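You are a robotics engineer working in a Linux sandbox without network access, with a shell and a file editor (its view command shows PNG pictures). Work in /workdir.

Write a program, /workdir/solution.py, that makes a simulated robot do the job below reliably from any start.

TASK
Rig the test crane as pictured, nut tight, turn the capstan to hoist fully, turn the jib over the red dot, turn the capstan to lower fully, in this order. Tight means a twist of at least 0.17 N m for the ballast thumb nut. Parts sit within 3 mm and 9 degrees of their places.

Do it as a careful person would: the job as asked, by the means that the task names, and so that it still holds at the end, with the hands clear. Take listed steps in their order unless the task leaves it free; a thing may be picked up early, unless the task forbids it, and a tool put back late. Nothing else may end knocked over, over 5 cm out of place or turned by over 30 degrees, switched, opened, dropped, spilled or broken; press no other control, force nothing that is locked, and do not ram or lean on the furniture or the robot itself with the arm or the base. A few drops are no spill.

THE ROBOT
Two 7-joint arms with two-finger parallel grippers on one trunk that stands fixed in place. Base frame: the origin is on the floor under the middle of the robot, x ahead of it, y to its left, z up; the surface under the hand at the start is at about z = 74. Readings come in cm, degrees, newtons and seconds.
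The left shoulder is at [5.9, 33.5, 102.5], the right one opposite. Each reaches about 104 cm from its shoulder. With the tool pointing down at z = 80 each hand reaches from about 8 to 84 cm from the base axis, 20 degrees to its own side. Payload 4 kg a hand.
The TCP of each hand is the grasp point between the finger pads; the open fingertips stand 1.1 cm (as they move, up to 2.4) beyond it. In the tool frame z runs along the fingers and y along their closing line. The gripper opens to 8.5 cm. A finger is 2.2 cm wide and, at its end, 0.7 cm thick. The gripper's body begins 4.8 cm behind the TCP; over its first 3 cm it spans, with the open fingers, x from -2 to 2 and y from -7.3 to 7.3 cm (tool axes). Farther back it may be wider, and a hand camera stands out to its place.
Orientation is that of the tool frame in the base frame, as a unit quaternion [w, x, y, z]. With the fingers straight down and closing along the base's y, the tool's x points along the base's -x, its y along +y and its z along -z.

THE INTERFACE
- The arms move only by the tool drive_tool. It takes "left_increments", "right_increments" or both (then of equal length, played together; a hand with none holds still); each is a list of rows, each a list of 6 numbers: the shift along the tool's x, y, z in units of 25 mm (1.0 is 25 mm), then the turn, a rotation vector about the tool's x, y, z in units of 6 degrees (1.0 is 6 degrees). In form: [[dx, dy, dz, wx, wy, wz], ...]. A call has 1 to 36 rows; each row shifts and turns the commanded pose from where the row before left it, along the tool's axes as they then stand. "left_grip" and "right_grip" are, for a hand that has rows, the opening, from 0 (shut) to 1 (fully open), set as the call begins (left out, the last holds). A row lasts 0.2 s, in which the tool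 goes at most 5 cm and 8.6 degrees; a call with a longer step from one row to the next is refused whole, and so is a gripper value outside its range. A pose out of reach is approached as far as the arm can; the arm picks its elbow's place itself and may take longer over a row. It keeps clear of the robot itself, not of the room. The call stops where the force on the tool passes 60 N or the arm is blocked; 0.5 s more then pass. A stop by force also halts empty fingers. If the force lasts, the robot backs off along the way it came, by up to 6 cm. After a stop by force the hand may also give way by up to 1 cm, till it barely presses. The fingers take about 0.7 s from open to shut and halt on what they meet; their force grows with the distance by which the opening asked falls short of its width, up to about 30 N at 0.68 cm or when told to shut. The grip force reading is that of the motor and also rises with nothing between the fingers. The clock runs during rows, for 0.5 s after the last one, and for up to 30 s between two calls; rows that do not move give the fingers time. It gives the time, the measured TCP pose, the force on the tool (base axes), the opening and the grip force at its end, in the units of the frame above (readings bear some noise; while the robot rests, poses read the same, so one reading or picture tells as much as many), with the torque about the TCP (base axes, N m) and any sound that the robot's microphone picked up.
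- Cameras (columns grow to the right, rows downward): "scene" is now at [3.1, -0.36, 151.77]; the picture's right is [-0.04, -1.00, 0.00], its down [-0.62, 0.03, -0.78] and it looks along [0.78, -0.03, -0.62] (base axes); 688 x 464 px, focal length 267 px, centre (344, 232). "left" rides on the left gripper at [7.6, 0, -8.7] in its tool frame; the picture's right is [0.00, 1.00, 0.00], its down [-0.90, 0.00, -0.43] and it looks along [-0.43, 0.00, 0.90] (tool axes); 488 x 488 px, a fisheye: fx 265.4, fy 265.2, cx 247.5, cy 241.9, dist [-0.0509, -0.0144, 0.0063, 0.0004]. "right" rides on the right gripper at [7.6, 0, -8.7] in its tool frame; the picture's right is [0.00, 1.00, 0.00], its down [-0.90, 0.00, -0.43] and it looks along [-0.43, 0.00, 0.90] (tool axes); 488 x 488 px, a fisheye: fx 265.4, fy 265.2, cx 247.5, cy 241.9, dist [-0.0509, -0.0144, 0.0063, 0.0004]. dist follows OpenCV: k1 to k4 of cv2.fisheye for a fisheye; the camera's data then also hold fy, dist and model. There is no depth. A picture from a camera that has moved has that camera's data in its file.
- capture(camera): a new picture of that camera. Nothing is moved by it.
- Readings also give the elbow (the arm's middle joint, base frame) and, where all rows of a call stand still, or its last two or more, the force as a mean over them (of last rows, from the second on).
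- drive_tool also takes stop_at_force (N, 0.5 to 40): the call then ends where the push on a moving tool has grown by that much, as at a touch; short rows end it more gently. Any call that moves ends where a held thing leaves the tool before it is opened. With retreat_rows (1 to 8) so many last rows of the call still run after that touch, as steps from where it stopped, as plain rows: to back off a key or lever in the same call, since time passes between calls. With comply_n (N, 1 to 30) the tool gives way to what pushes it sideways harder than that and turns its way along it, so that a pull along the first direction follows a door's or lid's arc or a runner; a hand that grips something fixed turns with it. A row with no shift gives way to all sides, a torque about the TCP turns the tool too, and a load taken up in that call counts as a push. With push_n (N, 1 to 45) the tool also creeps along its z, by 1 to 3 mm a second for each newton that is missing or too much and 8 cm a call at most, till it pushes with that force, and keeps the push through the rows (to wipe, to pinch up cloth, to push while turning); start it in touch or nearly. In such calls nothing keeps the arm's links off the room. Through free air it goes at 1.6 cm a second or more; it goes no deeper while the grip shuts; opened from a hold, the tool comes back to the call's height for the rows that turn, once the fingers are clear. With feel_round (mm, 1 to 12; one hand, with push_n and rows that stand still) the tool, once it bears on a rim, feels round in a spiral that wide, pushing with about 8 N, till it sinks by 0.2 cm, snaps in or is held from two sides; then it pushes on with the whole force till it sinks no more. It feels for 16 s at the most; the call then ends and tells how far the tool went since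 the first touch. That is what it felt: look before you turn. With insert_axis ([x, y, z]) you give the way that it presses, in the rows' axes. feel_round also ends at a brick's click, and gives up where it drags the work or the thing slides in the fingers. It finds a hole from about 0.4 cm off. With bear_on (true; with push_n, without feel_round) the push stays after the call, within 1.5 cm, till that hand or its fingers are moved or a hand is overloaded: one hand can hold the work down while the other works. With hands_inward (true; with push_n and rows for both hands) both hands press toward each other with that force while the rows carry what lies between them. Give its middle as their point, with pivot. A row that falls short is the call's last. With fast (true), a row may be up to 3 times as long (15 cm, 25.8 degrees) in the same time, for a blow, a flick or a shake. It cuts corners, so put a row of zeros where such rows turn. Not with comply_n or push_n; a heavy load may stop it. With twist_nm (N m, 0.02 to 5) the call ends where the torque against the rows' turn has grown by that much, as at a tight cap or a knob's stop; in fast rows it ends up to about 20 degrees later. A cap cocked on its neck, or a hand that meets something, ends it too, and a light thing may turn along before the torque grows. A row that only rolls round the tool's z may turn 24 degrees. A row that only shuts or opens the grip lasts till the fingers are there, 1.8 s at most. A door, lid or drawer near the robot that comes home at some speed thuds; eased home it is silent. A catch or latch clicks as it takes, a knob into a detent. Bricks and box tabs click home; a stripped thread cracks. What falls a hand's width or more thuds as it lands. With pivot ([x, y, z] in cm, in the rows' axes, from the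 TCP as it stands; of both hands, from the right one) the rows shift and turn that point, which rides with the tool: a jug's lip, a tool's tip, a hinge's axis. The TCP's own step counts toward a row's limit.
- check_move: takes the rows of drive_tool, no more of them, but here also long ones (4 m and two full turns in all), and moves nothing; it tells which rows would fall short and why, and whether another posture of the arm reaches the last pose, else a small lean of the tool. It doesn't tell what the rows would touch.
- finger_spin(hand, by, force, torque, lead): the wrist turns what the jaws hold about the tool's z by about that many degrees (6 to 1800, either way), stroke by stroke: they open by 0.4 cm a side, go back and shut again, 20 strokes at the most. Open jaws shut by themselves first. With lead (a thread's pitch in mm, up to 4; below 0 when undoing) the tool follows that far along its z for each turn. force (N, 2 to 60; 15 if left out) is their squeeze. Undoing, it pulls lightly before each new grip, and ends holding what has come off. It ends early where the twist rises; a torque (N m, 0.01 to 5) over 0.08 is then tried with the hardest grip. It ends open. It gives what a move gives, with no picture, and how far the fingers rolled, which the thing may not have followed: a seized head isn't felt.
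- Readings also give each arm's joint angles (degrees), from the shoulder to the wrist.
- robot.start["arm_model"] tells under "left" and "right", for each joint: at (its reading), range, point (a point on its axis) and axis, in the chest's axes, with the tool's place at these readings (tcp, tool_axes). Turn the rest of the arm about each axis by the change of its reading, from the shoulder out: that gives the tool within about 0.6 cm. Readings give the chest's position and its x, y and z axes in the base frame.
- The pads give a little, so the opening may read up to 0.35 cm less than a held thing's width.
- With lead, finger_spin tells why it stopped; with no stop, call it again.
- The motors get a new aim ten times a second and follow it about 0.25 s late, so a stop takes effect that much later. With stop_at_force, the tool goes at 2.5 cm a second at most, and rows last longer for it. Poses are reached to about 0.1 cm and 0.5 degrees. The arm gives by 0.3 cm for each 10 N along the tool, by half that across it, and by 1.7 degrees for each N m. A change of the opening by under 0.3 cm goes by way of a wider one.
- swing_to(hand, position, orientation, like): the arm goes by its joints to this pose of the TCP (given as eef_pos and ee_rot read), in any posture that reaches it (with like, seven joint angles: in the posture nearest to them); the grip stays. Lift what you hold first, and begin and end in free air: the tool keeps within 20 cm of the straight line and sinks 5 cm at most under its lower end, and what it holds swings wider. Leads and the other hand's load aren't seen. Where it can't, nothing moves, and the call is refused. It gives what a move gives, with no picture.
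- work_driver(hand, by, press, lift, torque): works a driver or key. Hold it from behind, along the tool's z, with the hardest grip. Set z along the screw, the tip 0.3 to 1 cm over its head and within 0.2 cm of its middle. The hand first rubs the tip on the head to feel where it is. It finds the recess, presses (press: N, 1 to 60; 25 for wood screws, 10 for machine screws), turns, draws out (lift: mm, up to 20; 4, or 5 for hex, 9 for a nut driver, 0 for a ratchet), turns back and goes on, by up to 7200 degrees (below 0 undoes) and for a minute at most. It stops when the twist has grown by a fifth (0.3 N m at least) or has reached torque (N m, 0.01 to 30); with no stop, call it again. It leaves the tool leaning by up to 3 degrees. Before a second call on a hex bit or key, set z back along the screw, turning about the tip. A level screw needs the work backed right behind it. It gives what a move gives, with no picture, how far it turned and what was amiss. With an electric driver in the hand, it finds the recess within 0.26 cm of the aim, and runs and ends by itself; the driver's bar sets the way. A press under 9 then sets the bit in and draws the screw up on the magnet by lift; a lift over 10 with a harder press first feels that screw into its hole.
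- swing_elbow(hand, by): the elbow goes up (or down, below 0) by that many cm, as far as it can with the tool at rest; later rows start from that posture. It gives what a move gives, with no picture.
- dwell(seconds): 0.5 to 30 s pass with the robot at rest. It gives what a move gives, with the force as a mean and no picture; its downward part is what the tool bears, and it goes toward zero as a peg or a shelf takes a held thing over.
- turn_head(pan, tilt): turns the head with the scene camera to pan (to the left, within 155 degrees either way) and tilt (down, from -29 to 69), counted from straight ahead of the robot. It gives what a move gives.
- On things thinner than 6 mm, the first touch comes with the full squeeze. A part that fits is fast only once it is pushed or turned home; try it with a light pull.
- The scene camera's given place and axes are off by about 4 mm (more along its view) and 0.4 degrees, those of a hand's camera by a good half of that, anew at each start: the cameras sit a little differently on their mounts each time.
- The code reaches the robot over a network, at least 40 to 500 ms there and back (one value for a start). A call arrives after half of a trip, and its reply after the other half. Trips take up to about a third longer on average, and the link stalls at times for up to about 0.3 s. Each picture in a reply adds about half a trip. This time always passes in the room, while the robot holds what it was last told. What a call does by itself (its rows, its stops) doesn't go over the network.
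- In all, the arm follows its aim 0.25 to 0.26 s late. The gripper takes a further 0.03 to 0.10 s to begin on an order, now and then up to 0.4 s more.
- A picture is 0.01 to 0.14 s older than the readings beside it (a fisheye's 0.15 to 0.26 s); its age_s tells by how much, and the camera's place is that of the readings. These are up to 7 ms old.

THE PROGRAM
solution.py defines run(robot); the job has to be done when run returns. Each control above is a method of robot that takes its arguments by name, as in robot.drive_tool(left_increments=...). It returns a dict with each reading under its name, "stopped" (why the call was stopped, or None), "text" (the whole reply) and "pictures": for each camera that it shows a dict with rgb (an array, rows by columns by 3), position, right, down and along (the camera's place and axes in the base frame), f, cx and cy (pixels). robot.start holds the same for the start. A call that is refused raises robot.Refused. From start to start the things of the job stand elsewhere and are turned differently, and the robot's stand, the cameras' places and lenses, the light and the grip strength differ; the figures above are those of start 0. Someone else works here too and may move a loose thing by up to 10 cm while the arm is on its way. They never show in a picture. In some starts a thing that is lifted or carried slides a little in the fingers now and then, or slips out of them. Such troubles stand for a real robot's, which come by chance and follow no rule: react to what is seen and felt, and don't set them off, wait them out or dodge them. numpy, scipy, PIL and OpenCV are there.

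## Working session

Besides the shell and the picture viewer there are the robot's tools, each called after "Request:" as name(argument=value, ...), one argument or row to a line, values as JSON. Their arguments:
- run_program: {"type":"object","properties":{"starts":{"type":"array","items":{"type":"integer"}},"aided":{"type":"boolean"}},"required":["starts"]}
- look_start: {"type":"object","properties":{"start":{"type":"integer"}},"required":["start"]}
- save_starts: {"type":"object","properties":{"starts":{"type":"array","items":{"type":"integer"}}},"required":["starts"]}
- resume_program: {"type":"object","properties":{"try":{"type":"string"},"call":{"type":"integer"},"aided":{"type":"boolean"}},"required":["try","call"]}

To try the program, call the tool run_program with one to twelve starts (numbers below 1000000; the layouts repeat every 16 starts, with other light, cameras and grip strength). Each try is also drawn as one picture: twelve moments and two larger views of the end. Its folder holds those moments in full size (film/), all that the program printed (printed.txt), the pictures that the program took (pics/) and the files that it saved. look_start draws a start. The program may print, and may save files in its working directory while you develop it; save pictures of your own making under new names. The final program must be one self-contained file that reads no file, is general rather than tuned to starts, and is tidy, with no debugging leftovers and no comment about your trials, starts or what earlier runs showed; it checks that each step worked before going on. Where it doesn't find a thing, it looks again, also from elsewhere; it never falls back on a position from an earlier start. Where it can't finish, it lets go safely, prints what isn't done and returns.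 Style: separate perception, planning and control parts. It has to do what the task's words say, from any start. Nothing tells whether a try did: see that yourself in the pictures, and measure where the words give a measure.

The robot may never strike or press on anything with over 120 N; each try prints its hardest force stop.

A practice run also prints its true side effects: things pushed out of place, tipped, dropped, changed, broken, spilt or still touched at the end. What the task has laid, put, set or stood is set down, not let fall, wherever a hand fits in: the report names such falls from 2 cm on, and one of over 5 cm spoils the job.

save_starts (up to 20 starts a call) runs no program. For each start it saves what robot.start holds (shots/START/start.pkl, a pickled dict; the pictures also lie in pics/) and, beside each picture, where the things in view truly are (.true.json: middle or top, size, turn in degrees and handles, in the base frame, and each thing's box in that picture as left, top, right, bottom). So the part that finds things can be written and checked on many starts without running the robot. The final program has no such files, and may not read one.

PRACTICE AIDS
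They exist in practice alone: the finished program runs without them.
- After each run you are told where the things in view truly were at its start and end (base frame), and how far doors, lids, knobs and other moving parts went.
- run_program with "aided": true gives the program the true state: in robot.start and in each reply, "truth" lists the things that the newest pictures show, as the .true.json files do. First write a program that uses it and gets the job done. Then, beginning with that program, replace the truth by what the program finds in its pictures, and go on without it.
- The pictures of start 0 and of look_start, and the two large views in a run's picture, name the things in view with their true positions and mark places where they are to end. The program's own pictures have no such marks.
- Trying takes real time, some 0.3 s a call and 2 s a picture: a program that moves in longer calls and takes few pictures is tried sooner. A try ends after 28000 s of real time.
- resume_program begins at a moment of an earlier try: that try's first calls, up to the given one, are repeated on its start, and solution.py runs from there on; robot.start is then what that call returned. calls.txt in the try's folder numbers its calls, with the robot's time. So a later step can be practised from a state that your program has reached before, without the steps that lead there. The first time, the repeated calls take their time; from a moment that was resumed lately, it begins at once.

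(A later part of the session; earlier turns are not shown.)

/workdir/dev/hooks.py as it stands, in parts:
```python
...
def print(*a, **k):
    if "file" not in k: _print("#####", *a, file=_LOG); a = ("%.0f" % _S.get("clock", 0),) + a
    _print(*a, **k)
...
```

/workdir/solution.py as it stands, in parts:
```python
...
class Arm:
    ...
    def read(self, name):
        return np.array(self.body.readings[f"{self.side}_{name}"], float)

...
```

```bash
cd /workdir && sed -n 1150,1720p solution.py
```

```text
class Limb:
    """What an arm can reach, judged from its lengths with the elbow up."""

    def __init__(self, shoulder):
        self.shoulder = shoulder

    def forearm(self, tool):
        """The forearm's direction, and the distance from shoulder to wrist."""
        reach = wrist_of(tool) - self.shoulder
        span, along = np.linalg.norm(reach), unit(reach)
        elbow_side = Z + 0.25 * np.sign(self.shoulder[1]) * Y
        cosine = np.clip((span ** 2 + FOREARM ** 2 - UPPER_ARM ** 2) / (2 * span * FOREARM), -1, 1)
        return cosine * along - np.sqrt(1 - cosine ** 2) * unit(elbow_side - along * (along @ elbow_side)), span

    def sweep(self, tool):
        """Points along the forearm, wherever the elbow may have drifted to."""
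        wrist, forearm = wrist_of(tool), self.forearm(tool)[0]
        outward = np.sign(self.shoulder[1]) * unit(self.shoulder - wrist)
        fan = np.array([turn(outward * swivel) @ forearm for swivel in range(-50, 71, 15)])
        return np.concatenate([wrist - along * fan for along in steps(2, FOREARM + 2, 4)])

    def easy_yaw(self, tool):
        """The yaw at which the last joint is in the middle of its range."""
        return heading(turn(swing_onto(tool[:3, 2], -Z)) @ self.forearm(tool)[0])

    def station(self, tool):
        return station_of(tool, self.easy_yaw(tool))

    def strain(self, station):
        """How awkward a station is for the arm; inf if it is out of reach."""
        tool = tool_at(station)
        forearm, span = self.forearm(tool)
        bend, roll = angle_between(forearm, tool[:3, 2]), abs(station[5] - self.easy_yaw(tool))
        if not 27 < span < 71.5 or bend > 112 or roll > 166:
            return np.inf
        return float(ramp(span, 66, 71.5) + ramp(span, 34, 27) + 2 * ramp(bend, 35, 10) + ramp(bend, 100, 112)
                     + ramp(roll, 135, 166))


class Room:
    """The space in which one arm moves: all that it must not touch."""

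    def __init__(self, world, limb, other_hand, without=None):
        self.world, self.limb = world, limb
        self.things = [thing for thing in world.fixtures() + world.loose + other_hand if thing is not without]
        cloud = np.concatenate([apply(thing.pose, thing.shape.cloud) for thing in self.things + world.details()])
        self.cloud = cloud[np.argsort(cloud[:, 2])]
        self.tall = cKDTree(cloud[cloud[:, 2] > TABLE + 12])

    def headroom(self, station, load):
        """How far the lowest point of what moves with the tool is above the surface under it."""
        tool = tool_at(station)
        corners = np.concatenate([apply(tool @ thing.pose, thing.shape.corners) for thing in load])
        return float((corners[:, 2] - self.world.ground(corners)).min())

    def is_free(self, station, load, margin, floor=TABLE):
        tool = tool_at(station)
        if wrist_of(tool)[2] < TABLE + 33 and self.tall.query(self.limb.sweep(tool))[0].min() < FOREARM_RADIUS + margin:
            return False
        for thing in load:
            frame = tool @ thing.pose
            lowest = apply(frame, thing.shape.corners)[:, 2].min()
            local = apply(inverse(frame), self.cloud[np.searchsorted(self.cloud[:, 2], lowest - 1.8 * margin):])
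            local = local[thing.shape.bounds.contains(local, margin)]
            if lowest < floor or len(local) and any(part.contains(local, margin).any() for part in thing.shape.solids):
                return False
        return True

    def is_open(self, start, goal, load, margin, floor=TABLE):
        stations = between(start, goal, max(1.0, margin), 6)
        return all(self.is_free(station, load, margin, floor) for station in [goal, start, *stations[:-1]])

    def route(self, start, goal, load, bare):
        """The lowest way up from the start, across with the load, and down to the goal, where only the
        bare hand has to keep clear; None if there is none."""
        for height in np.arange(min(start[2], goal[2]), HIGHEST_TRAVEL, 1.5):
            across = [offset(end, Z * max(0, height - end[2])) for end in (start, goal)]
            if self.is_open(*across, load, CLEARANCE + self.world.doubt, LOWEST_TRAVEL):
                return [*across, goal] if self.is_open(across[1], goal, bare, 0.1) else None
        return None

    def routes(self, start, goal, load, bare):
        """The straight route, and then some by way of a point that the arm reaches with ease."""
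        yield self.route(start, goal, load, bare)
        shoulder = self.limb.shoulder
        for aside, end in itertools.product((0, 25, -25), (start, goal)):
            place = shoulder + 45 * turn(Z * (heading(end[:3] - shoulder) + aside))[:, 0]
            first = self.route(start, np.r_[place[:2], end[2], 0, 0, end[5]], load, [])
            second = first and self.route(first[1], goal, load, bare)
            yield second and first[:2] + second

    def shows(self, eye, target):
        sight = (target - eye)[None]
        return all(thing.blocks(eye, sight)[0] > 0.88 for thing in self.things)


def viewpoints(room, start, load, target, distance, slant, eyes=(), yaw=None):
    """Stations from which the hand's camera sees a target beside the fingers, best first. They keep away
    from the eyes that have looked already; a yaw, if given, is kept to as far as may be."""
    outward = heading(target - room.limb.shoulder)
    tilt_axis = turn(Z * outward) @ -Y
    found = []
    for lean, roll, side in itertools.product((0, 15, 30, 45, 60), range(-150, 151, 30), (-1, 1)):
        across = np.sin(np.radians(slant))
        sight = np.array([-0.64 * across, 0.77 * side * across, np.cos(np.radians(slant))])
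        station = np.r_[0, 0, 0, lean * tilt_axis[:2], outward + roll]
        rotation = tool_at(station)[:3, :3]
        eye = target - distance * rotation @ sight
        station[:3] = eye - rotation @ NOMINAL_MOUNT[:3, 3]
        if all(np.linalg.norm(eye - old) > 0.5 * distance for old in eyes):
            effort = np.linalg.norm(station[:3] - start[:3]) / 50 + abs(station[5] - start[5]) / 150
            cost = (room.limb.strain(station) + lean / 30 + 2 * ramp(angle_between(eye - target, Z), slant, 0)
                    + (effort if yaw is None else abs(station[5] - yaw) / 20))
            found.append((cost, station, eye))
    for cost, station, eye in sorted(found, key=lambda entry: entry[0]):
        if (np.isfinite(cost) and room.shows(eye, target)
                and room.is_free(station, load, CLEARANCE + room.world.doubt, LOWEST_TRAVEL)):
            yield station


@dataclass
class Grasp:
    """A hold on a lying part: the station, the part in the tool's frame, its width between the pads, the
    opening with which the fingers come down, and the stations to pass before the part is lifted."""
    station: np.ndarray
    held: Thing
    width: float
    opening: float
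    way_out: list
    cost: float


def squared(part):
    """The same part; if it is round, with its x level."""
    if part.shape.period or not 3 < part.tilt < 177:
        return part
    axis = part.pose[:3, 2]
    level = unit(np.cross(Z, axis))
    return Thing(part.shape, pose(part.pose[:3, 3], np.array([level, np.cross(axis, level), axis]).T))


def way_out(room, station, width, held):
    """Stations that bring the hand and the part it has taken from under whatever hangs over them, or None.
    At first, the part may brush what it lay against."""
    def is_open(start, goal, margin):
        return room.is_open(start, goal, hand(width), 0.05) and room.is_open(start, goal, [held], margin, 0)

    def can_rise(start, margin):
        return is_open(offset(start, 1.6 * Z), offset(start, 11 * Z), margin)

    if can_rise(station, 0.2):
        return []
    raised = offset(station, 0.4 * Z)
    for distance, direction in itertools.product((2, 4, 6), ring(12)):
        clear = offset(raised, distance * direction)
        if can_rise(clear, 0.5) and is_open(raised, clear, -0.25):
            return [raised, clear]
    return [] if can_rise(station, -0.25) else None


def grasps(options, room, wider=0.0):
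    """Those holds that touch nothing else, best first. An option is a part as the fingers will hold it, the
    tool's pose in its frame and the width between the pads."""
    found = []
    for part, frame, width in options:
        tool = part.pose @ frame
        if angle_between(tool[:3, 2], -Z) > MOST_LEAN or abs(tool[2, 1]) > 0.45:
            continue
        station = room.limb.station(tool)
        cost = room.limb.strain(station) + (lean_of(station) / 45) ** 2 + 2 * abs(frame[2, 1])
        overlap = -GRIPS[part.shape].depth * tool[2, 2] + PAD_HALF_WIDTH * abs(tool[2, 0])
        for spare, tightness in ((2.2, 0), (1.4, 0.4), (0.8, 1.2)) if np.isfinite(cost) else ():
            opening = min(FULL_OPENING, width + spare + wider)
            lift = max(0, 0.15 - room.headroom(station, hand(opening, width)))
            lifted = offset(station, Z * lift)
            if (lift < overlap and room.is_free(lifted, hand(width), 0.1)
                    and room.is_open(backed(lifted, 4), lifted, hand(opening), 0.1)):
                held = Thing(part.shape, inverse(tool_at(lifted)) @ part.pose)
                out = way_out(room, lifted, width, held)
                if out is not None:
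                    found.append(Grasp(lifted, held, width, opening, out, cost + tightness + 2 * lift + 0.2 * len(out)))
                break
    return sorted(found, key=lambda grasp: grasp.cost)


def fitting_options(part, fitting):
    """The holds from which an upright part can be fitted: one for each way round in which it is the same."""
    plumb = part.moved(np.r_[0, 0, 0, swing_onto(part.pose[:3, 2], Z)])
    return [(Thing(part.shape, plumb.pose @ pose(rotation=turn(Z * yaw))), *grip_frame(part.shape, fitting.yaw))
            for yaw in range(0, 360, part.shape.period or 30)]


def side_options(part, spacing, pitches):
    """Holds across a part, with yaws that far apart and with these pitches."""
    return [(part, *grip_frame(part.shape, yaw, pitch)) for yaw in range(0, 360, spacing) for pitch in pitches]


def relay_options(part):
    """Every hold by which a part can be moved. The hood, with its peg, has no two flat ends."""
    part = squared(part)
    ends = itertools.product(range(0, 360, 15), (-1, 1)) if part.shape is not HOOD else ()
    return [*side_options(part, 90 if part.shape.period else 30, range(-180, 180, 10)),
            *((part, *end_grip_frame(part.shape, yaw, way_round)) for yaw, way_round in ends)]


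def cramped_options(options, skews):
    """Holds for tight places: off the part's middle, and askew by these rolls and yaws, which the closing
    fingers take out by turning the part."""
    for (part, frame, width), side, (roll, yaw) in itertools.product(options, (-1, 0, 1), skews):
        tool = part.pose @ frame
        if tool[2, 2] < 0:
            along = unit(np.cross(Z, tool[:3, 1]))
            shift = side * (1.5 if part.shape.period else 0.6) * along
            around = pose(part.middle + shift)
            skew = nudged(around, np.r_[0, 0, 0, roll * along + yaw * Z]) @ inverse(around)
            yield Thing(part.shape, skew @ part.pose), inverse(part.pose) @ shifted(tool, shift), width


def relay_holds(part, room):
    """Lists of holds by which a part can be moved: the plain ones, and then ever more cramped ones."""
    options = relay_options(part)
    yield grasps(options, room)
    yield grasps(cramped_options(options, [(0, 0)]), room)
    yield grasps(cramped_options(options, [(-8, 0), (8, 0)]), room)
    yield grasps(cramped_options(options, itertools.product((-8, 0, 8), (-15, 15))), room, 0.5)


def next_strain(part, fitting, limb):
    """How awkward it is for an arm to take a part for its fitting or, if it lies, to stand it up."""
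    if 45 < part.tilt < 135:
        options = side_options(squared(part), 90, (-45, 45))
    elif part.shape.period:
        options = fitting_options(part, fitting)
    else:
        return 0.0
    tools = [twin.pose @ frame for twin, frame, _ in options]
    return min([5] + [limb.strain(limb.station(tool)) for tool in tools if tool[2, 2] < -0.5])


def stages(world, moved=None):
    """Free spots of the bare table in front of the site, which both hands reach. Those by the part that is
    to be moved come last."""
    spots = [apply(world.site.pose, (u, SITE.bounds.low[1] - gap, -DECK_HEIGHT))
             for gap, u in ((9, -12), (9, -3), (9, -21), (15, -8), (15, -17), (9, 6))]
    spots = [spot for spot in spots if (world.ground(spot + grid(5, 2.5)) == TABLE).all()
             and all(level_distance(spot, part.middle) > 8 for part in world.loose if part is not moved)]
    return sorted(spots, key=lambda spot: bool(moved) and level_distance(spot, moved.middle) < 8)


def ways_up(held):
    """Lists of the directions in a held part that may point up once it is set down: for it to stand upright,
    to lie on its side, and to rest in any way at all."""
    shape, (_, closing, fingers) = held.shape, held.pose[:3, :3]
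    side = unit(np.cross(Z, closing)) if abs(closing[2]) < 0.7 else fingers
    side = np.eye(3)[np.abs(side).argmax()] if shape.period else side
    if shape is SLAB:
        return [Z, -Z], [side, -side], [*shape.rests, *-shape.rests]
    return [Z], [side, -side], shape.rests


def placings(held, width, room, spots, ups, ease):
    """Ways to set a held part down on one of the spots with one of these directions up; best first. Each is
    its cost, the station and the part as it will lie. ease rates the part so placed for the next hold."""
    limb, found = room.limb, []
    for up in (up for up in ups if angle_between(held.pose[:3, :3] @ up, -Z) <= MOST_LEAN):
        for (rank, spot), yaw in itertools.product(enumerate(spots[:3]), range(0, 360, 30)):
            part = Thing(held.shape, laid(held.shape, turn(Z * yaw) @ turn(swing_onto(up, Z)), spot + Z, spot, TABLE))
            station = limb.station(part.pose @ inverse(held.pose))
            cost = limb.strain(station) + (lean_of(station) / 45) ** 2 + 0.2 * rank
            if np.isfinite(cost):
                roll = abs(station[5] - limb.easy_yaw(tool_at(station)))
                found.append((cost + roll / 300 + ease(part), station, part))
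    for cost, station, part in sorted(found, key=lambda entry: entry[0]):
        drop = max(0, 0.05 - room.headroom(station, hand(width)))
        if np.isfinite(cost) and drop < 0.45 and room.is_free(offset(station, Z), hand(width + 1.5), 0.5):
            yield cost + 3 * drop, offset(station, Z * drop), part


def ways_to_let_go(held, width, room, start):
    """Stations at which to set a held part down so that it rests, or else just as it is held, at last
    right under the hand."""
    spots = stages(room.world)
    for ups in ways_up(held):
        options = placings(held, width, room, spots, ups, lambda _: 0)
        yield from (station for _, station, _ in itertools.islice(options, 8))
    for station in (np.r_[spot[:2], start[2:]] for spot in [*spots, start]):
        yield offset(station, -Z * room.headroom(station, hand(width, held=held)))


def relays(part, room, spots, ease):
    """Pairs of a hold and a placing that bring a part to a spot, best first: upright if that can be done
    in one go, else on its side, else as it lies."""
    for holds in relay_holds(part, room):
        for choice in range(3):
            found = []
            for grasp in holds:
                placing = next(placings(grasp.held, grasp.width, room, spots, ways_up(grasp.held)[choice], ease), None)
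                if placing:
                    found.append((grasp.cost + placing[0], grasp, placing[1]))
                if len(found) == 12:
                    break
            yield from (entry[1:] for entry in sorted(found, key=lambda entry: entry[0]))


def by_plumb(start, goal):
    """For two stations that lean, one over the goal at which the tool is plumb. On a way through it the
    wrist unbends just as it has bent, and isn't turned inside out."""
    if min(lean_of(start), lean_of(goal)) < 15:
        return []
    return [np.r_[goal[:2], TABLE + 11, 0, 0, (start[5] + goal[5]) / 2]]


def hops():
    """Small level shifts, nearest first, with which a part feels for its peg."""
    return np.concatenate([radius * ring(count) for radius, count in ((0, 1), (0.1, 6), (0.2, 12))])


def search_cells(world):
    """Middles of the squares into which the table round the site and the board is cut for a search."""
    board = apply(inverse(world.site.pose), world.board.middle)
    return [apply(world.site.pose, (u, v, 1 - DECK_HEIGHT))
            for u in np.arange(11, board[0] - 28, -14) for v in np.arange(-22, 21, 14)]


# =============================================================================
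# Control: the robot's moves, each checked against its readings.
# =============================================================================

GIVE = np.array([0.015, 0.015, 0.03])
USUAL_POSTURES = {"left": [-5, 20, -30, 83, 9, 80, 0], "right": [-5, 19, -40, 84, 12, 80, 0]}


class Setback(Exception):
    """A step went wrong in a way that another attempt may mend."""


class Failure(Exception):
    """A step can't be done."""


class Body:
    """The robot and its latest readings. snapped counts the parts heard to snap home, less those heard to
    pop off again."""

    def __init__(self, robot):
        self.robot, self.readings, self.snapped = robot, robot.start, 0

    def call(self, control, **arguments):
        try:
            reply = getattr(self.robot, control)(**arguments)
        except self.robot.Refused as refusal:
            raise Setback(f"{control} was refused ({refusal})") from None
        self.readings = {**self.readings, **reply}
        heard = " ".join(line for line in reply["text"].splitlines() if line.startswith("heard"))
        self.snapped += heard.count("snap") + heard.count("click") - heard.count("pop")
        return reply

    def look(self, pan, tilt):
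        self.call("turn_head", pan=pan, tilt=tilt)
        self.call("dwell", seconds=0.5)
        picture = self.call("capture", camera="scene")["pictures"]["scene"]
        axes = Rotation.from_matrix(np.transpose([picture["right"], picture["down"], picture["along"]]))
        return View(picture, pose(picture["position"], axes.as_matrix()), Mount(np.eye(4)))


class Arm:
    """One arm. held is the part in its fingers, posed in the tool's frame; yaw keeps count of whole turns."""

    def __init__(self, body, side):
        self.body, self.side, self.mount = body, side, Mount(NOMINAL_MOUNT)
        self.held, self.held_width = None, 0.0
        model = body.readings["arm_model"][side]
        self.limb = Limb(np.add(body.readings["chest position"], model["point"][1]))
        self.roll_sense = -np.sign(np.dot(model["axis"][6], model["tool_axes"][2]))
        self.park = np.array([34, 42 * np.sign(self.limb.shoulder[1]), TABLE + 30, 0, 0, 0], float)
        self.yaw = self.wrist_yaw()

    def read(self, name):
        return np.array(self.body.readings[f"{self.side}_{name}"], float)

    @property
    def tool(self):
        return pose(self.read("eef_pos"), Rotation.from_quat(np.roll(self.read("ee_rot"), -1)).as_matrix())

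    @property
    def station(self):
        return station_of(self.tool, self.yaw)

    @property
    def width(self):
        return float(self.read("gripper_width").clip(0, FULL_OPENING))

    @property
    def is_contorted(self):
        return np.abs(self.read("joint angles") - USUAL_POSTURES[self.side])[:6].max() > 95

    def wrist_yaw(self):
        """The tool's yaw, roughly, as the last joint tells it."""
        return self.limb.easy_yaw(self.tool) + self.roll_sense * self.read("joint angles")[6]

    def path(self, waypoints, step=4.5, swing=8.0, pause=True):
        """Stations through the waypoints; with a pause at each, so that no corner is cut."""
        stations = [self.station]
        for waypoint in waypoints:
            if np.abs(waypoint - stations[-1]).max() > 0.01:
                stations += between(stations[-1], waypoint, step, swing) + [waypoint] * pause
        return stations[1:] or stations

    def rows(self, stations):
        changes = (inverse(a) @ b for a, b in itertools.pairwise([self.tool, *map(tool_at, stations)]))
        return [np.r_[change[:3, 3] / 2.5, rotvec_of(change) / 6].round(5).tolist() for change in changes]

    def can_follow(self, waypoints):
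        rows = self.rows(self.path(waypoints, 20, 40, pause=False))
        try:
            return "every row is in reach" in self.body.call("check_move", **{f"{self.side}_increments": rows})["text"]
        except Setback:
            return False

    def drive(self, stations, opening=None, **options):
        """Go through the stations. True if a touch or twist that the options wait for ended the move."""
        rows = self.rows(stations)
        if opening is not None:
            options[f"{self.side}_grip"] = float(np.clip(opening / FULL_OPENING, 0, 1))
        for first in range(0, len(rows), 36):
            halfway = (self.station[5] + stations[:first + 36][-1][5]) / 2
            stopped = self.body.call("drive_tool", **{f"{self.side}_increments": rows[first:first + 36]},
                                     **options)["stopped"]
            self.yaw = station_of(self.tool, halfway)[5]
            if self.held and self.width < self.held_width - 0.7:
                name, self.held = self.held.shape.name, None
                raise Setback(f"the {name} slipped out of the {self.side} hand")
            if stopped and not self.held and "left the tool" in stopped:
                return False
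            if stopped and ("stop_at_force" in options or "twist_nm" in options):
                return True
            if stopped:
                raise Setback(f"the {self.side} arm was stopped ({stopped})")
        return False

    def is_at(self, station, distance, angle):
        error = difference(tool_at(station), self.tool)
        return np.linalg.norm(error[:3]) < distance and np.linalg.norm(error[3:]) < angle

    def travel(self, way, opening=None):
        """Follow a route. Its way down starts afresh from where the tool has really come to."""
        for leg in (way[:-1], way[-1:]):
            if opening is not None or not self.is_at(leg[-1], 0.2, 1) or len(leg) > 1:
                self.drive(self.path(leg), opening)
            if not self.is_at(leg[-1], 2, 5):
                raise Setback(f"the {self.side} hand fell short of its aim")
            opening = None

    def settle(self, station, tolerance=0.05):
        """Go to a station close by, and trim the pose till it is exact across the tool."""
        self.drive(self.path([station]))
        for _ in range(3):
            error = station - self.station
            if np.hypot(*error[:2]) < tolerance and np.abs(error[3:]).max() < 0.6:
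                break
            self.drive([self.station + 0.6 * error])

    def feel(self, station, force=4.0, step=0.2):
        """Go slowly toward a station. True if the tool touched something on the way."""
        return self.drive(self.path([station], step, 3, pause=False), stop_at_force=force)

    def ease(self):
        """Give way to what pushes the tool, till next to no force is left."""
        self.drive([offset(self.station, GIVE * self.read("contact_force"))])

    def press(self, force):
        self.drive([self.station] * 4, push_n=force)
        self.ease()

    def resists_pull(self, lift):
        """Pull lightly at the held part. If it is loose it comes up by the lift."""
        return self.feel(offset(self.station, lift * Z), 3.0, 0.1)

    def set_fingers(self, opening):
        self.drive([self.station], opening)

    def grip(self, held, width):
        self.set_fingers(0)
        if abs(self.width - width) > 0.45:
            self.set_fingers(width + 1.5)
            raise Setback(f"the {self.side} hand didn't get a proper hold of the {held.shape.name}")
        self.held, self.held_width = held, self.width

    def release(self, spare):
        self.held = None
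        self.set_fingers(self.width + spare)

    def withdraw(self, distance):
        self.drive(self.path([backed(self.station, distance)], 2.0))

    def spin(self, angle, pitch, torque):
        """Screw on what is between the jaws. True once it bears the torque."""
        reply = self.body.call("finger_spin", hand=self.side, by=angle, lead=pitch, torque=torque)
        self.yaw = self.wrist_yaw()
        return "torque asked for" in reply["text"]

    def look(self):
        picture = self.body.call("capture", camera=self.side)["pictures"][self.side]
        return View(picture, self.tool, self.mount, self.width)

    def rise_clear(self):
        """From a pose high over the table: up, and back toward the trunk, before anything is known."""
        high = offset(self.station, Z * max(0, TABLE + 35 - self.station[2]))
        self.drive(self.path([high, np.r_[self.park[:2], high[2], self.park[3:]]]))

    def swing(self, station):
        """Go by the joints to a station, in the usual posture. False if there is no way."""
        orientation = np.roll(Rotation.from_matrix(tool_at(station)[:3, :3]).as_quat(), 1)
        try:
            self.body.call("swing_to", hand=self.side, position=station[:3].tolist(),
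                           orientation=orientation.tolist(), like=USUAL_POSTURES[self.side])
        except Setback:
            return False
        self.yaw = self.wrist_yaw()
        return True

    def reset_posture(self):
        """At the parking pose, bring the arm into the usual posture. A longer swing leaves it more room."""
        outward = np.sign(self.park[1])
        for up, ahead, aside in itertools.product((0, 12, 24), (0, 10), (0, 12)):
            if self.swing(offset(self.park, (ahead, outward * aside, up))):
                return


class Bench:
    """Both arms at the table: moves that keep clear of all that is known. One arm works at a time."""

    def __init__(self, robot):
        self.body = Body(robot)
        self.left, self.right = Arm(self.body, "left"), Arm(self.body, "right")
        self.world, self.working = None, None

    def room(self, arm, without=None):
        other = self.left if arm is self.right else self.right
        return Room(self.world, arm.limb, [Thing(thing.shape, other.tool) for thing in hand(other.width)], without)

    def use(self, arm):
        if self.working is not arm:
            self.park()
        self.working = arm

    def park(self):
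        arm = self.working
        if arm:
            self.go(arm, arm.park)
            self.working = None
            arm.reset_posture()

    def way(self, arm, goal, opening=None, onward=()):
        """A free way to the goal that the arm can follow, as well as the waypoints after it; or None."""
        self.use(arm)
        opening = opening or arm.width
        load = hand(arm.width, opening, held=arm.held)
        ways = self.room(arm).routes(arm.station, goal, load, hand(opening))
        return next((way for way in ways if way and arm.can_follow([*way, *onward])), None)

    def go(self, arm, goal, opening=None):
        way = self.way(arm, goal, opening)
        if not way:
            raise Setback(f"the {arm.side} hand has no free way to its aim")
        arm.travel(way, opening)

    def views(self, arm, target, count, distance, slant=26, yaw=None):
        """Up to so many pictures of a target, from different sides."""
```

```bash
cd /workdir && sed -n 1720,2326p solution.py
```

```text
        """Up to so many pictures of a target, from different sides."""
        if arm is self.working and arm.is_contorted and not arm.held:
            self.park()
        self.use(arm)
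        opening, views = None if arm.held else 1.0, []
        for _ in range(count):
            stations = viewpoints(self.room(arm), arm.station, hand(opening or arm.width, held=arm.held),
                                  target, distance, slant, [view.eye for view in views], yaw)
            way = next(filter(None, (self.way(arm, station, opening) for station in itertools.islice(stations, 8))),
                       None)
            if not way:
                break
            arm.travel(way, opening)
            views.append(arm.look())
        return views

    def set_down(self, arm, station):
        """Lower the held part at a station till the table bears it, and let go."""
        self.go(arm, offset(station, 2.5 * Z))
        if not arm.feel(offset(station, -1.5 * Z), 3.0):
            raise Setback(f"the {arm.held.shape.name} didn't meet the table")
        self.world.loose.append(Thing(arm.held.shape, arm.tool @ arm.held.pose))
        arm.release(1.5)
        arm.withdraw(4.5)

    def empty_hand(self):
        """Lift the working hand clear. A part that is fast stays where it is; one that isn't is set down."""
        arm = self.working
        if not arm:
            return
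        if arm.held and arm.feel(offset(arm.station, 1.2 * Z), 5.0):
            arm.release(0.8)
        if not arm.held:
            arm.withdraw(3)
            return
        for station in ways_to_let_go(arm.held, arm.width, self.room(arm), arm.station):
            if self.way(arm, offset(station, 2.5 * Z), onward=[station]):
                return self.set_down(arm, station)
        raise Setback(f"there is no place to set the {arm.held.shape.name} down")

    def persist(self, step, attempts):
        """Run a step, given the attempt's number, till it meets no setback."""
        for attempt in range(attempts):
            try:
                if attempt:
                    self.empty_hand()
                return step(attempt)
            except Setback as setback:
                print(f"Setback: {setback}.")
                if attempt == attempts - 1:
                    raise

    def retire(self):
        """Let go of what is still held, and bring the hand clear of the work."""
        try:
            if self.working and self.working.held:
                self.persist(lambda attempt: attempt or self.empty_hand(), 3)
            self.persist(lambda _: self.park(), 3)
        except Setback:
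            print("A hand could not be brought clear.")


# =============================================================================
# The job: finding the crane, fetching and fitting the parts, and working the crane.
# =============================================================================

CLOSE_UP, OVERVIEW = 20, 28
SLAB_SEATED = 0.65
BALLAST_PLAY = 0.5
NUT_PITCH_MM = 1.0
NUT_TORQUES = (0.24, 0.24, 0.24, 0.21, 0.21, 0.19, 0.19)
CAPSTAN_TRAVEL, HOOK_LOWERED, HOOK_HOISTED = 300, -1.92, 5.93


def find_fixtures(bench):
    """With both arms out of the way, find the crane, the dot, the board and the leaflet from the head."""
    for arm in (bench.left, bench.right):
        arm.rise_clear()
        arm.reset_posture()
    for pan, tilt in ((0, 48), (-12, 40), (12, 55), (-30, 48), (30, 48)):
        bench.world = find_world(bench.body.look(pan, tilt)) or bench.world
        if bench.world and bench.world.leaflet:
            return
    if not bench.world:
        raise Setback("the crane, its red dot or the parts board doesn't show")


def calibrate(bench):
    """Measure the fixtures exactly, and with them how the cameras sit on the hands."""
    world, left, right = bench.world, bench.left, bench.right
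    views = []
    for yaw, distance in ((0, 30), (-90, 24), (90, 26), (160, 21)):
        views += bench.views(right, apply(world.crane.pose, (-4, 0, 4)), 2, distance, yaw=yaw)
    if len(views) < 4:
        raise Setback("the right hand can't look at the crane")
    crane = refind(world.crane, views[:1], [], 2, 2).thing
    crane, = adjust([crane], [slack(0.6, 0.01, 0.03, 1)], views, [], (8, 6, 4, 3, 2, 2), right.mount)
    if judge(crane, views, []).rim < 0.4:
        raise Setback("the crane doesn't show clearly")
    world.crane, world.site = crane, Thing(SITE, crane.pose)
    world.dot = refind(world.dot, views, [crane], 2, 0).thing

    views = [view for yaw in (-70, 70) for view in bench.views(left, world.board.middle + Z, 2, 30, yaw=yaw)]
    if len(views) < 2:
        raise Setback("the left hand can't look at the board")
    board = refind(world.board, views[:1], [crane], 2, 2).thing
    world.board, _ = adjust([board, crane], [slack(0.6, 0.01, 0.03, 1), slack(0.03, 0.01, 0.03, 0.1)],
                            views, [], (8, 6, 4, 3, 2, 2), left.mount)
    if world.leaflet:
        foot = apply(world.leaflet.pose, (LEAFLET.bounds.low[0] - 3, 0, 3))
        match = refind(world.leaflet, bench.views(left, foot, 1, 32, 40) + views, [crane], 3, 4)
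        world.leaflet = match.thing if match.rim > 0.3 else world.leaflet
    world.doubt = 0.0


def check_crane(bench, views):
    """Measure the crane again in these views; if it isn't there, find it from the head. A few views place
    its pivot less well than the many before them, so a slight shift is mostly put down to them."""
    world = bench.world
    match = refind(world.crane, views, [], 1.5, 6) if views else None
    if match and match.rim > 0.3 and match.colour > 0.6:
        shift = match.thing.pose[:3, 3] - world.crane.pose[:3, 3]
        return world.move_crane(shifted(match.thing.pose, -0.8 * shift * (np.linalg.norm(shift) < 0.3)))
    bench.empty_hand()
    found = find_fixture(world.crane.shape, bench.body.look(0, 48), world.crane.pose[2, 3], [])
    if found and level_distance(found.middle, world.crane.middle) > 1.5:
        world.move_crane(found.pose)
    raise Setback("the crane doesn't show where it stood")


class Fetcher:
    """Finds the loose parts and brings them into the right hand."""

    def __init__(self, bench):
        self.bench, self.world = bench, bench.world
        self.last_seen, self.mistaken = self.world.board.middle, []

    def missing(self):
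        """The shapes of the parts that are neither fitted nor known to lie somewhere."""
        shapes = [fitting.shape for fitting in FITTINGS[len(self.world.fitted):]]
        for part in self.world.loose:
            if part.shape in shapes:
                shapes.remove(part.shape)
        return shapes

    def arms_for(self, spot):
        """Both arms, the better one for a spot first: the right one as far as it reaches with ease."""
        arms = [self.bench.right, self.bench.left]
        right, left = (level_distance(spot, arm.limb.shoulder) for arm in arms)
        return arms if right < max(66, left) else arms[::-1]

    def search(self, is_done, slant):
        """Look over the table, outward from where a part was last seen."""
        bench, world, views = self.bench, self.world, []
        cells, cell = search_cells(world), np.r_[self.last_seen[:2], TABLE + 1]

        def nearer_arm(spot):
            return min((bench.left, bench.right), key=lambda arm: level_distance(spot, arm.limb.shoulder))

        def note(parts):
            world.loose += [part for part in parts
                            if part and sum(level_distance(part.middle, spot) < 1.5 for spot in self.mistaken) < 2]

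        while cells and not is_done():
            cell[2] = world.ground(cell + 9 * Z)[0] + 1
            for view in bench.views(nearer_arm(cell), cell, 1, OVERVIEW, slant):
                views = [view, *views[:7]]
                note(scan_colours(view, cell, 13, world, self.missing()))
                if STACK in self.missing():
                    note([find_stack(views, cell, 15, world)])
            cells.sort(key=lambda spot: level_distance(spot, self.last_seen) + 0.2 * level_distance(spot, cell)
                       + 10 * (nearer_arm(spot) is not bench.working))
            cell = cells.pop(0)

    def find(self, shape):
        """The nearest loose part of that shape. Those not known are searched for, at last also where
        another part was seen that looks like it."""
        for slant in (26, 40, 15):
            self.search(lambda: shape not in self.missing(), slant)
            known = [part for part in self.world.loose if part.shape is shape]
            if known:
                return min(known, key=lambda part: level_distance(part.middle, self.bench.right.limb.shoulder))
            self.world.loose = [part for part in self.world.loose if part.shape not in lookalikes(shape)]
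            self.mistaken = []
        raise Failure(f"the {shape.name} is nowhere to be seen")

    def inspect(self, arm, part):
        """The part as it shows from close by; None if the arm can't look at it."""
        self.last_seen = part.middle
        views = self.bench.views(arm, part.middle, 2, CLOSE_UP)
        if len(views) < (2 if part.shape is STACK else 1):
            return None
        self.world.loose.remove(part)
        seen = examine(part, views, self.world)
        if not seen:
            self.mistaken.append(part.middle)
            raise Setback(f"the {part.shape.name} isn't where it was seen")
        self.world.loose.append(seen)
        if seen.shape is not part.shape:
            raise Setback(f"what was taken for the {part.shape.name} is the {seen.shape.name}")
        return seen

    def pick(self, arm, part, grasp, onward=()):
        """Take the part with this hold. False if the arm has no way to it, or none onward."""
        way = self.bench.way(arm, backed(grasp.station, 4), grasp.opening, [grasp.station, *grasp.way_out, *onward])
        if not way:
            return False
        arm.travel(way, grasp.opening)
        self.world.loose.remove(part)
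        view, others = arm.look(), self.world.fixtures() + self.world.loose
        match = judge(adjust([part], [slack(0.1, 0.03, 0.3, 1)], [view], others, (3, 2))[0], [view], others)
        if match.shown > 0.4 and (match.colour < 0.3 or match.rim < 0.2):
            raise Setback(f"the {part.shape.name} has been moved")
        arm.settle(backed(grasp.station, 3), 0.1)
        if arm.feel(grasp.station, 4.0, 0.4) and not arm.is_at(grasp.station, 0.35, 3):
            raise Setback(f"the fingers met something on their way to the {part.shape.name}")
        miss = apply(inverse(arm.tool), grasp.station[:3]) * (1, 0, 1)
        try:
            arm.grip(Thing(part.shape, shifted(grasp.held.pose, miss)), grasp.width)
        except Setback:
            self.mistaken.append(part.middle)
            raise
        if grasp.way_out:
            arm.drive(arm.path(grasp.way_out, 1.0))
        return True

    def take(self, part, fitting):
        """Take a part for its fitting, if it stands upright and the right hand can get at it."""
        arm = self.bench.right
        if part.tilt > 8 or not self.world.lies_level(part):
            return False
        holds = grasps(fitting_options(part, fitting), self.bench.room(arm, part))
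        return any(self.pick(arm, part, grasp) for grasp in holds[:6])

    def relay(self, arm, part):
        """Move a part to a free spot near the right hand, standing it up on the way."""
        fitting = next(fitting for fitting in FITTINGS if fitting.shape is part.shape)
        plans = relays(part, self.bench.room(arm, part), stages(self.world, part),
                       lambda placed: next_strain(placed, fitting, self.bench.right.limb))
        for grasp, placing in itertools.islice(plans, 72):
            onward = [offset(grasp.station, 7 * Z), *by_plumb(grasp.station, placing), offset(placing, 7 * Z), placing]
            if self.pick(arm, part, grasp, onward):
                try:
                    for station in onward[1:-2]:
                        self.bench.go(arm, station)
                    self.bench.set_down(arm, placing)
                finally:
                    self.last_seen = arm.station[:3]
                return True
        return False

    def advance(self, fitting):
        """Take a part for its fitting, or else bring it nearer to that, or else move a neighbour out of the
        fingers' way. True once it is in the right hand."""
        spot = self.find(fitting.shape).middle
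        for part in self.world.parts_near(spot):
            for arm in self.arms_for(part.middle):
                seen = self.inspect(arm, part)
                if seen and seen.shape is fitting.shape and arm is self.bench.right and self.take(seen, fitting):
                    return True
                if seen and self.relay(arm, seen):
                    return False
                part = seen or part
        self.bench.park()
        for part in self.world.parts_near(spot)[:1]:
            self.world.loose.remove(part)
        self.mistaken.append(spot)
        raise Setback(f"neither hand can get at the {fitting.shape.name}")

    def fetch(self, fitting):
        """Ends with the part in the right hand, held as its fitting needs it."""
        def attempt(_):
            if not any(self.advance(fitting) for _ in range(4)):
                self.bench.park()
                raise Setback(f"the right hand can't take the {fitting.shape.name} as it stands")

        try:
            self.bench.persist(attempt, 10)
        except Setback as setback:
            raise Failure(setback) from None


def nominal_hold(fitting):
    """The part in the tool's frame when it is held just as planned, and its width between the pads."""
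    frame, width = grip_frame(fitting.shape, fitting.yaw)
    return Thing(fitting.shape, inverse(frame)), width


class Fitter:
    """Puts parts on the crane with the right hand. silences counts how often the present one has gone down
    without a sound."""

    def __init__(self, bench, fetcher):
        self.bench, self.world, self.arm, self.fetcher = bench, bench.world, bench.right, fetcher
        self.may_be_on, self.silences, self.snapped_before = False, 0, bench.body.snapped

    def seat(self, fitting, held):
        """The station at which a part so held is at its home."""
        return self.arm.limb.station(self.world.on_crane(fitting.part).pose @ inverse(held.pose))

    def peg_top(self, fitting):
        return self.world.on_crane(fitting.part).pose[:3, 3] + Z * (fitting.lead_in + 0.5)

    def check_hold(self, fitting, view, planned):
        """See how the part sits in the fingers; if it has slid far, it has to be taken afresh."""
        match = fit_held(planned, view, [self.world.crane])
        view.in_front.append(Thing(planned.shape, view.carrier @ match.thing.pose))
        self.arm.held = match.thing
        slid = np.linalg.norm(match.thing.middle - planned.middle)
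        tipped = angle_between(match.thing.pose[:3, 2], planned.pose[:3, 2])
        askew = self.arm.width > nominal_hold(fitting)[1] + 0.17
        if match.rim < 0.25 or slid > 0.7 or tipped > 7 or askew:
            raise Setback(f"the {planned.shape.name} has slid in the fingers")

    def line_up(self, fitting):
        """Bring the held part over its peg, by what the camera shows of both."""
        planned = self.arm.held
        views = self.bench.views(self.arm, self.peg_top(fitting), 1, CLOSE_UP + 2,
                                 yaw=self.seat(fitting, planned)[5])
        for view in views:
            self.check_hold(fitting, view, planned)
        check_crane(self.bench, views)
        self.bench.go(self.arm, offset(self.seat(fitting, self.arm.held), Z * (fitting.lead_in + 1.2)))
        self.check_hold(fitting, self.arm.look(), planned)

    def lower(self, seat, force=4.0):
        """Lower the part straight down till it bears. Gives its height over its home."""
        station = self.arm.station
        self.arm.feel(np.r_[station[:2], seat[2] - 0.4, station[3:]], force)
        return self.arm.station[2] - seat[2]

    def slide_home(self, fitting, seat):
        """Work a slab that has found the stud down over the pins."""
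        for yaw in (0, 0, 1.5, -1.5, 3, -3, 5, -5):
            self.arm.ease()
            self.arm.drive(self.arm.path([np.r_[self.arm.station[:3] + 0.25 * Z, seat[3:5], seat[5] + yaw]]))
            if self.lower(seat, 6.0) < SLAB_SEATED:
                return True
        return False

    def start_thread(self, fitting, seat):
        """Give the nut half a turn on the stud; it has caught if it then resists a light pull."""
        arm = self.arm
        axis, start = apply(arm.tool, arm.held.pose[:3, 3]), arm.station
        arm.drive([swung(start, axis, -angle) for angle in np.arange(7.5, 181, 7.5)], push_n=3)
        arm.ease()
        if arm.resists_pull(0.45):
            return True
        arm.drive(arm.path([offset(arm.station, 0.3 * Z), offset(start, 0.6 * Z)]))
        return False

    def press_home(self, fitting, seat):
        """Press the part, harder once it gives, till it is heard to snap. One that goes down in silence is
        pulled up and pressed once more where the peg has led it. If it sticks, it needs a fresh hold; it
        counts as fast only when that doesn't help."""
        arm = self.arm
        for again in (False, True):
            if again:
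                self.lower(seat)
            for force in (7, 12, 18):
                arm.press(force)
                if self.bench.body.snapped > self.snapped_before:
                    return True
                if arm.station[2] - seat[2] > fitting.lead_in - 0.12:
                    return False
            if arm.station[2] - seat[2] < 0.3 and arm.resists_pull(fitting.lead_in + 0.5):
                self.silences += 1
                if self.silences < 3:
                    raise Setback(f"the {fitting.shape.name} wasn't heard to snap home")
                return True
        return False

    def engage(self, fitting, seat):
        """Lower the part from over its peg. True if it went on."""
        gap = self.lower(seat)
        if fitting.shape is SLAB:
            return gap < SLAB_SEATED or gap < fitting.lead_in - 0.4 and self.slide_home(fitting, seat)
        if fitting.shape is NUT:
            return gap < fitting.lead_in + 0.08 and self.start_thread(fitting, seat)
        return self.press_home(fitting, seat)

    def insert(self, fitting):
        """Feel for the peg, in small hops round where it was seen."""
        seat = self.seat(fitting, self.arm.held)
        for hop in hops():
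            over = offset(seat, hop + Z * (fitting.lead_in + 0.35))
            if self.arm.station[2] < over[2]:
                self.arm.drive(self.arm.path([np.r_[self.arm.station[:2], over[2], self.arm.station[3:]]], 1.0))
            self.arm.settle(over)
            if self.engage(fitting, seat):
                return
        raise Setback(f"the {fitting.shape.name} didn't find its peg")

    def retake(self, fitting, gap):
        """Grip a part that sits on its peg, and go on with it."""
        held, width = nominal_hold(fitting)
        seat = self.seat(fitting, held)
        self.bench.go(self.arm, offset(seat, Z * (gap + 4)), width + 1.0)
        self.arm.settle(offset(seat, Z * (gap + 3)))
        self.arm.feel(offset(seat, Z * gap))
        self.may_be_on = False
        self.arm.grip(held, width)
        self.may_be_on = True
        if fitting.shape is NUT and gap < fitting.lead_in - 0.3:
            return
        if not self.engage(fitting, seat):
            self.insert(fitting)

    def tighten(self, fitting):
        """Run the nut down with the fingers and make it tight. Fingers that slip on it are asked for less."""
        arm, (held, _) = self.arm, nominal_hold(fitting)
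        seat = self.seat(fitting, held)
        for turns, torque in zip(itertools.count(0, 2), NUT_TORQUES):
            arm.settle(offset(seat, Z * max(0, 0.4 - turns * NUT_PITCH_MM / 10)))
            if arm.spin(720, NUT_PITCH_MM, torque):
                return
        raise Setback("the thumb nut doesn't get tight")

    def gap_on_peg(self, fitting):
        """How far above its home the part is seen to sit on its peg; None if it isn't there."""
        views = self.bench.views(self.arm, self.peg_top(fitting), 2, CLOSE_UP)
        if not views:
            raise Setback("the right hand can't look at the crane")
        home = self.world.on_crane(fitting.part)
        for view in views:
            view.in_front.append(home)
        check_crane(self.bench, views)
        for view in views:
            view.in_front.remove(home)
        return gap_over_home(fitting.part, fitting.lead_in, views, self.world)

    def fit(self, fitting):
        """One attempt at a step of the rigging. If an earlier one may have left the part on its peg, it
        looks there first."""
        gap = self.gap_on_peg(fitting) if self.may_be_on else None
        if gap is None:
            self.may_be_on = False
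            self.fetcher.fetch(fitting)
            try:
                self.line_up(fitting)
                self.may_be_on = True
                self.insert(fitting)
            finally:
                self.fetcher.last_seen = self.arm.station[:3]
        else:
            self.retake(fitting, gap)
        self.arm.release(0.8)
        if fitting.shape is NUT:
            self.tighten(fitting)
        self.arm.withdraw(4.5)
        gap = self.gap_on_peg(fitting)
        if gap is None or gap > 0.3:
            raise Setback(f"the {fitting.shape.name} doesn't sit at its home")
        self.world.add_fitted(fitting.part)
        self.may_be_on, self.silences, self.snapped_before = False, 0, self.bench.body.snapped


class Operator:
    """Works the rigged crane with the right hand."""

    def __init__(self, bench):
        self.bench, self.world, self.arm = bench, bench.world, bench.right
        self.snapped_when_rigged = bench.body.snapped

    @property
    def has_popped(self):
        return self.bench.body.snapped < self.snapped_when_rigged

    def look_over(self):
        """Measure the crane and the dot again."""
        world = self.world
        views = self.bench.views(self.arm, apply(world.crane.pose, (-2, 0, 5.5)), 2, CLOSE_UP + 4)
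        check_crane(self.bench, views)
        match = refind(world.dot, views, [world.crane, Thing(TRACKS, world.site.pose)], 1.5, 0)
        if match.shown > 0.5 and match.rim > 0.5:
            world.dot = match.thing

    def hook_height(self):
        middle = apply(self.world.crane.pose, (JIB_REACH, 0, (HOOK_LOWERED + HOOK_HOISTED) / 2))
        for distance in (24, 30):
            views = self.bench.views(self.arm, middle, 2, distance, 50)
            height = hook_height(views, self.world) if views else None
            if height is not None:
                return height
        raise Setback("the hook block doesn't show")

    def come_down(self, station, opening):
        """Bring the open fingers down round something on the crane."""
        self.bench.go(self.arm, offset(station, 4 * Z), opening)
        self.arm.settle(offset(station, 2.5 * Z))
        if self.arm.feel(station, 4.0, 0.4):
            raise Setback("the fingers met the crane")
        self.arm.settle(station)

    def twist_knob(self, width, sense, stroke, brisk):
        """Give the knob one stroke with a light grip, briskly that far and then slowly. True at its stop."""
        arm = self.arm
        arm.set_fingers(width - 0.22)
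        if arm.width < width - 0.15:
            raise Setback("the fingers missed the capstan knob")
        arm.ease()
        near, end = (offset(arm.station, yaw=sense * angle) for angle in (min(brisk, stroke), stroke))
        return (brisk > 0 and arm.drive(between(arm.station, near, 1, 6), twist_nm=0.15)
                or brisk < stroke and arm.drive(between(arm.station, end, 1, 1.5), twist_nm=0.07))

    def refasten_knob(self):
        """Press the knob between the fingers home again, if it was heard to pop off."""
        for force in (7, 12, 18):
            if self.has_popped:
                self.arm.set_fingers(0)
                self.arm.press(force)

    def turn_capstan(self, sense, angle):
        """Turn the knob, stroke by stroke, up to its stop, which is about that far off. True if it is there."""
        arm, knob = self.arm, FITTINGS[-1]
        held, width = nominal_hold(knob)
        middle = arm.limb.station(self.world.on_crane(knob.part).pose @ inverse(held.pose))
        middle[5] = arm.limb.easy_yaw(tool_at(middle))
        while angle > -30:
            stroke = min(180, angle + 30)
            start = offset(middle, yaw=-sense * stroke / 2)
            self.come_down(start, width + 1.2)
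            try:
                stopped = self.twist_knob(width, sense, stroke, angle - 20)
                angle -= abs(arm.station[5] - start[5]) if stopped else stroke
                self.refasten_knob()
            finally:
                arm.release(1.0)
            arm.withdraw(3)
            if stopped:
                return angle < 20
        return True

    def wind(self, end):
        """Turn the capstan till the hook block is at this end of its travel. Clockwise hoists."""
        sense, at_stop = -1 if end == HOOK_HOISTED else 1, False
        for _ in range(5):
            self.look_over()
            angle = sense * (self.hook_height() - end) / (HOOK_HOISTED - HOOK_LOWERED) * CAPSTAN_TRAVEL
            if at_stop and angle < 18:
                return
            at_stop = self.turn_capstan(sense, max(angle, 0))
        raise Setback("the hook block doesn't come to the end of its travel")

    def way_to_dot(self):
        """The angle by which the jib is seen to be short of the red dot."""
        self.look_over()
        crane = self.world.crane.pose
        return wrap(heading(self.world.dot.middle - crane[:3, 3]) - heading(crane[:3, 0]))

    def slew(self):
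        """Turn the jib till it stands over the red dot, with the fingers loosely round the ballast."""
        arm, world = self.arm, self.world
        for _ in range(4):
            angle, pivot = self.way_to_dot(), world.crane.pose[:3, 3]
            if abs(angle) < 2:
                return
            ballast, (_, width) = world.on_crane(FITTINGS[1].part), grip_frame(SLAB, 0)
            stations = [arm.limb.station(ballast.pose @ grip_frame(SLAB, yaw)[0]) for yaw in (0, 180)]
            self.come_down(min(stations, key=lambda station: arm.limb.strain(station)
                               + arm.limb.strain(swung(station, pivot, angle))), width + 2 * BALLAST_PLAY)
            lag = np.sign(angle) * np.degrees(BALLAST_PLAY / np.linalg.norm(STUD))
            start, turns = arm.station, np.linspace(0, angle + lag, 4 + int(abs(angle) / 2.5))[1:]
            arm.drive([swung(start, pivot, part) for part in turns], stop_at_force=10)
            world.move_crane(nudged(world.crane.pose, np.r_[0, 0, 0, 0, 0, arm.station[5] - start[5] - lag]))
            arm.release(0.8)
            arm.withdraw(5)
        raise Setback("the jib doesn't come over the red dot")


def job(bench):
    """Do the job; gives the name of each step before it is begun."""
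    yield "finding the crane"
    bench.persist(lambda _: find_fixtures(bench), 2)
    bench.persist(lambda _: calibrate(bench), 3)
    fetcher = Fetcher(bench)
    bench.persist(lambda _: fetcher.search(lambda: not fetcher.missing(), 26), 3)
    fitter = Fitter(bench, fetcher)
    for fitting in FITTINGS:
        yield f"fitting the {fitting.shape.name}"
        bench.persist(lambda _: fitter.fit(fitting), 8)
    operator = Operator(bench)
    for _ in range(3):
        yield "hoisting"
        bench.persist(lambda _: operator.wind(HOOK_HOISTED), 5)
        yield "turning the jib"
        bench.persist(lambda _: operator.slew(), 5)
        yield "lowering"
        bench.persist(lambda _: operator.wind(HOOK_LOWERED), 5)
        yield "checking the crane"
        if operator.has_popped:
            raise Failure("a part was heard to pop off")
        if abs(bench.persist(lambda _: operator.way_to_dot(), 3)) < 5:
            return
    raise Failure("the jib doesn't stay over the red dot")


def run(robot):
    bench, step = Bench(robot), None
    try:
        for step in job(bench):
            print(f"Now {step}.")
        print("The crane is rigged and tested.")
    except (Setback, Failure) as trouble:
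        print(f"Not done: {step} and all after it, since {trouble}.")
    finally:
        bench.retire()
```

```bash
cd /workdir && cat build.sh && ls src && tail -c 120 src/a_*.py | od -c | tail -4 && printf '\n\n' >> src/a_*.py && ./build.sh && diff solution.py dev/solution_027.py; python3 - <<'E'
import ast
a=ast.dump(ast.parse(open('/workdir/solution.py').read())); b=ast.dump(ast.parse(open('/workdir/dev/solution_027.py').read()))
print("same AST:", a==b)
E
grep -nE "open\(|truth|imwrite|pickle|np\.save|np\.load" solution.py | grep -v is_open; cp solution.py dev/solution_028.py; md5sum solution.py
```

```text
#!/bin/sh
cd /workdir
cat src/[a-g]_*.py > clean.py
if [ "$1" = dev ]; then cat clean.py dev/hooks.py > solution.py; else cp clean.py solution.py; fi
python dev/undef.py clean.py | grep -v "unused local"
a_geometry.py
b_shapes.py
c_vision.py
d_world.py
e_plan.py
f_control.py
g_job.py
0000120   g   l   e   s   )   ,       n   p   .   s   i   n   (   a   n
0000140   g   l   e   s   )   ,       0       *       a   n   g   l   e
0000160   s   ]   ,       -   1   )  \n
0000170
unused globals ['run']
long lines []
95,96d94
< 
< 
same AST: True
966cd991ea3c44a03daa1d3a2ae14fb7  solution.py
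```

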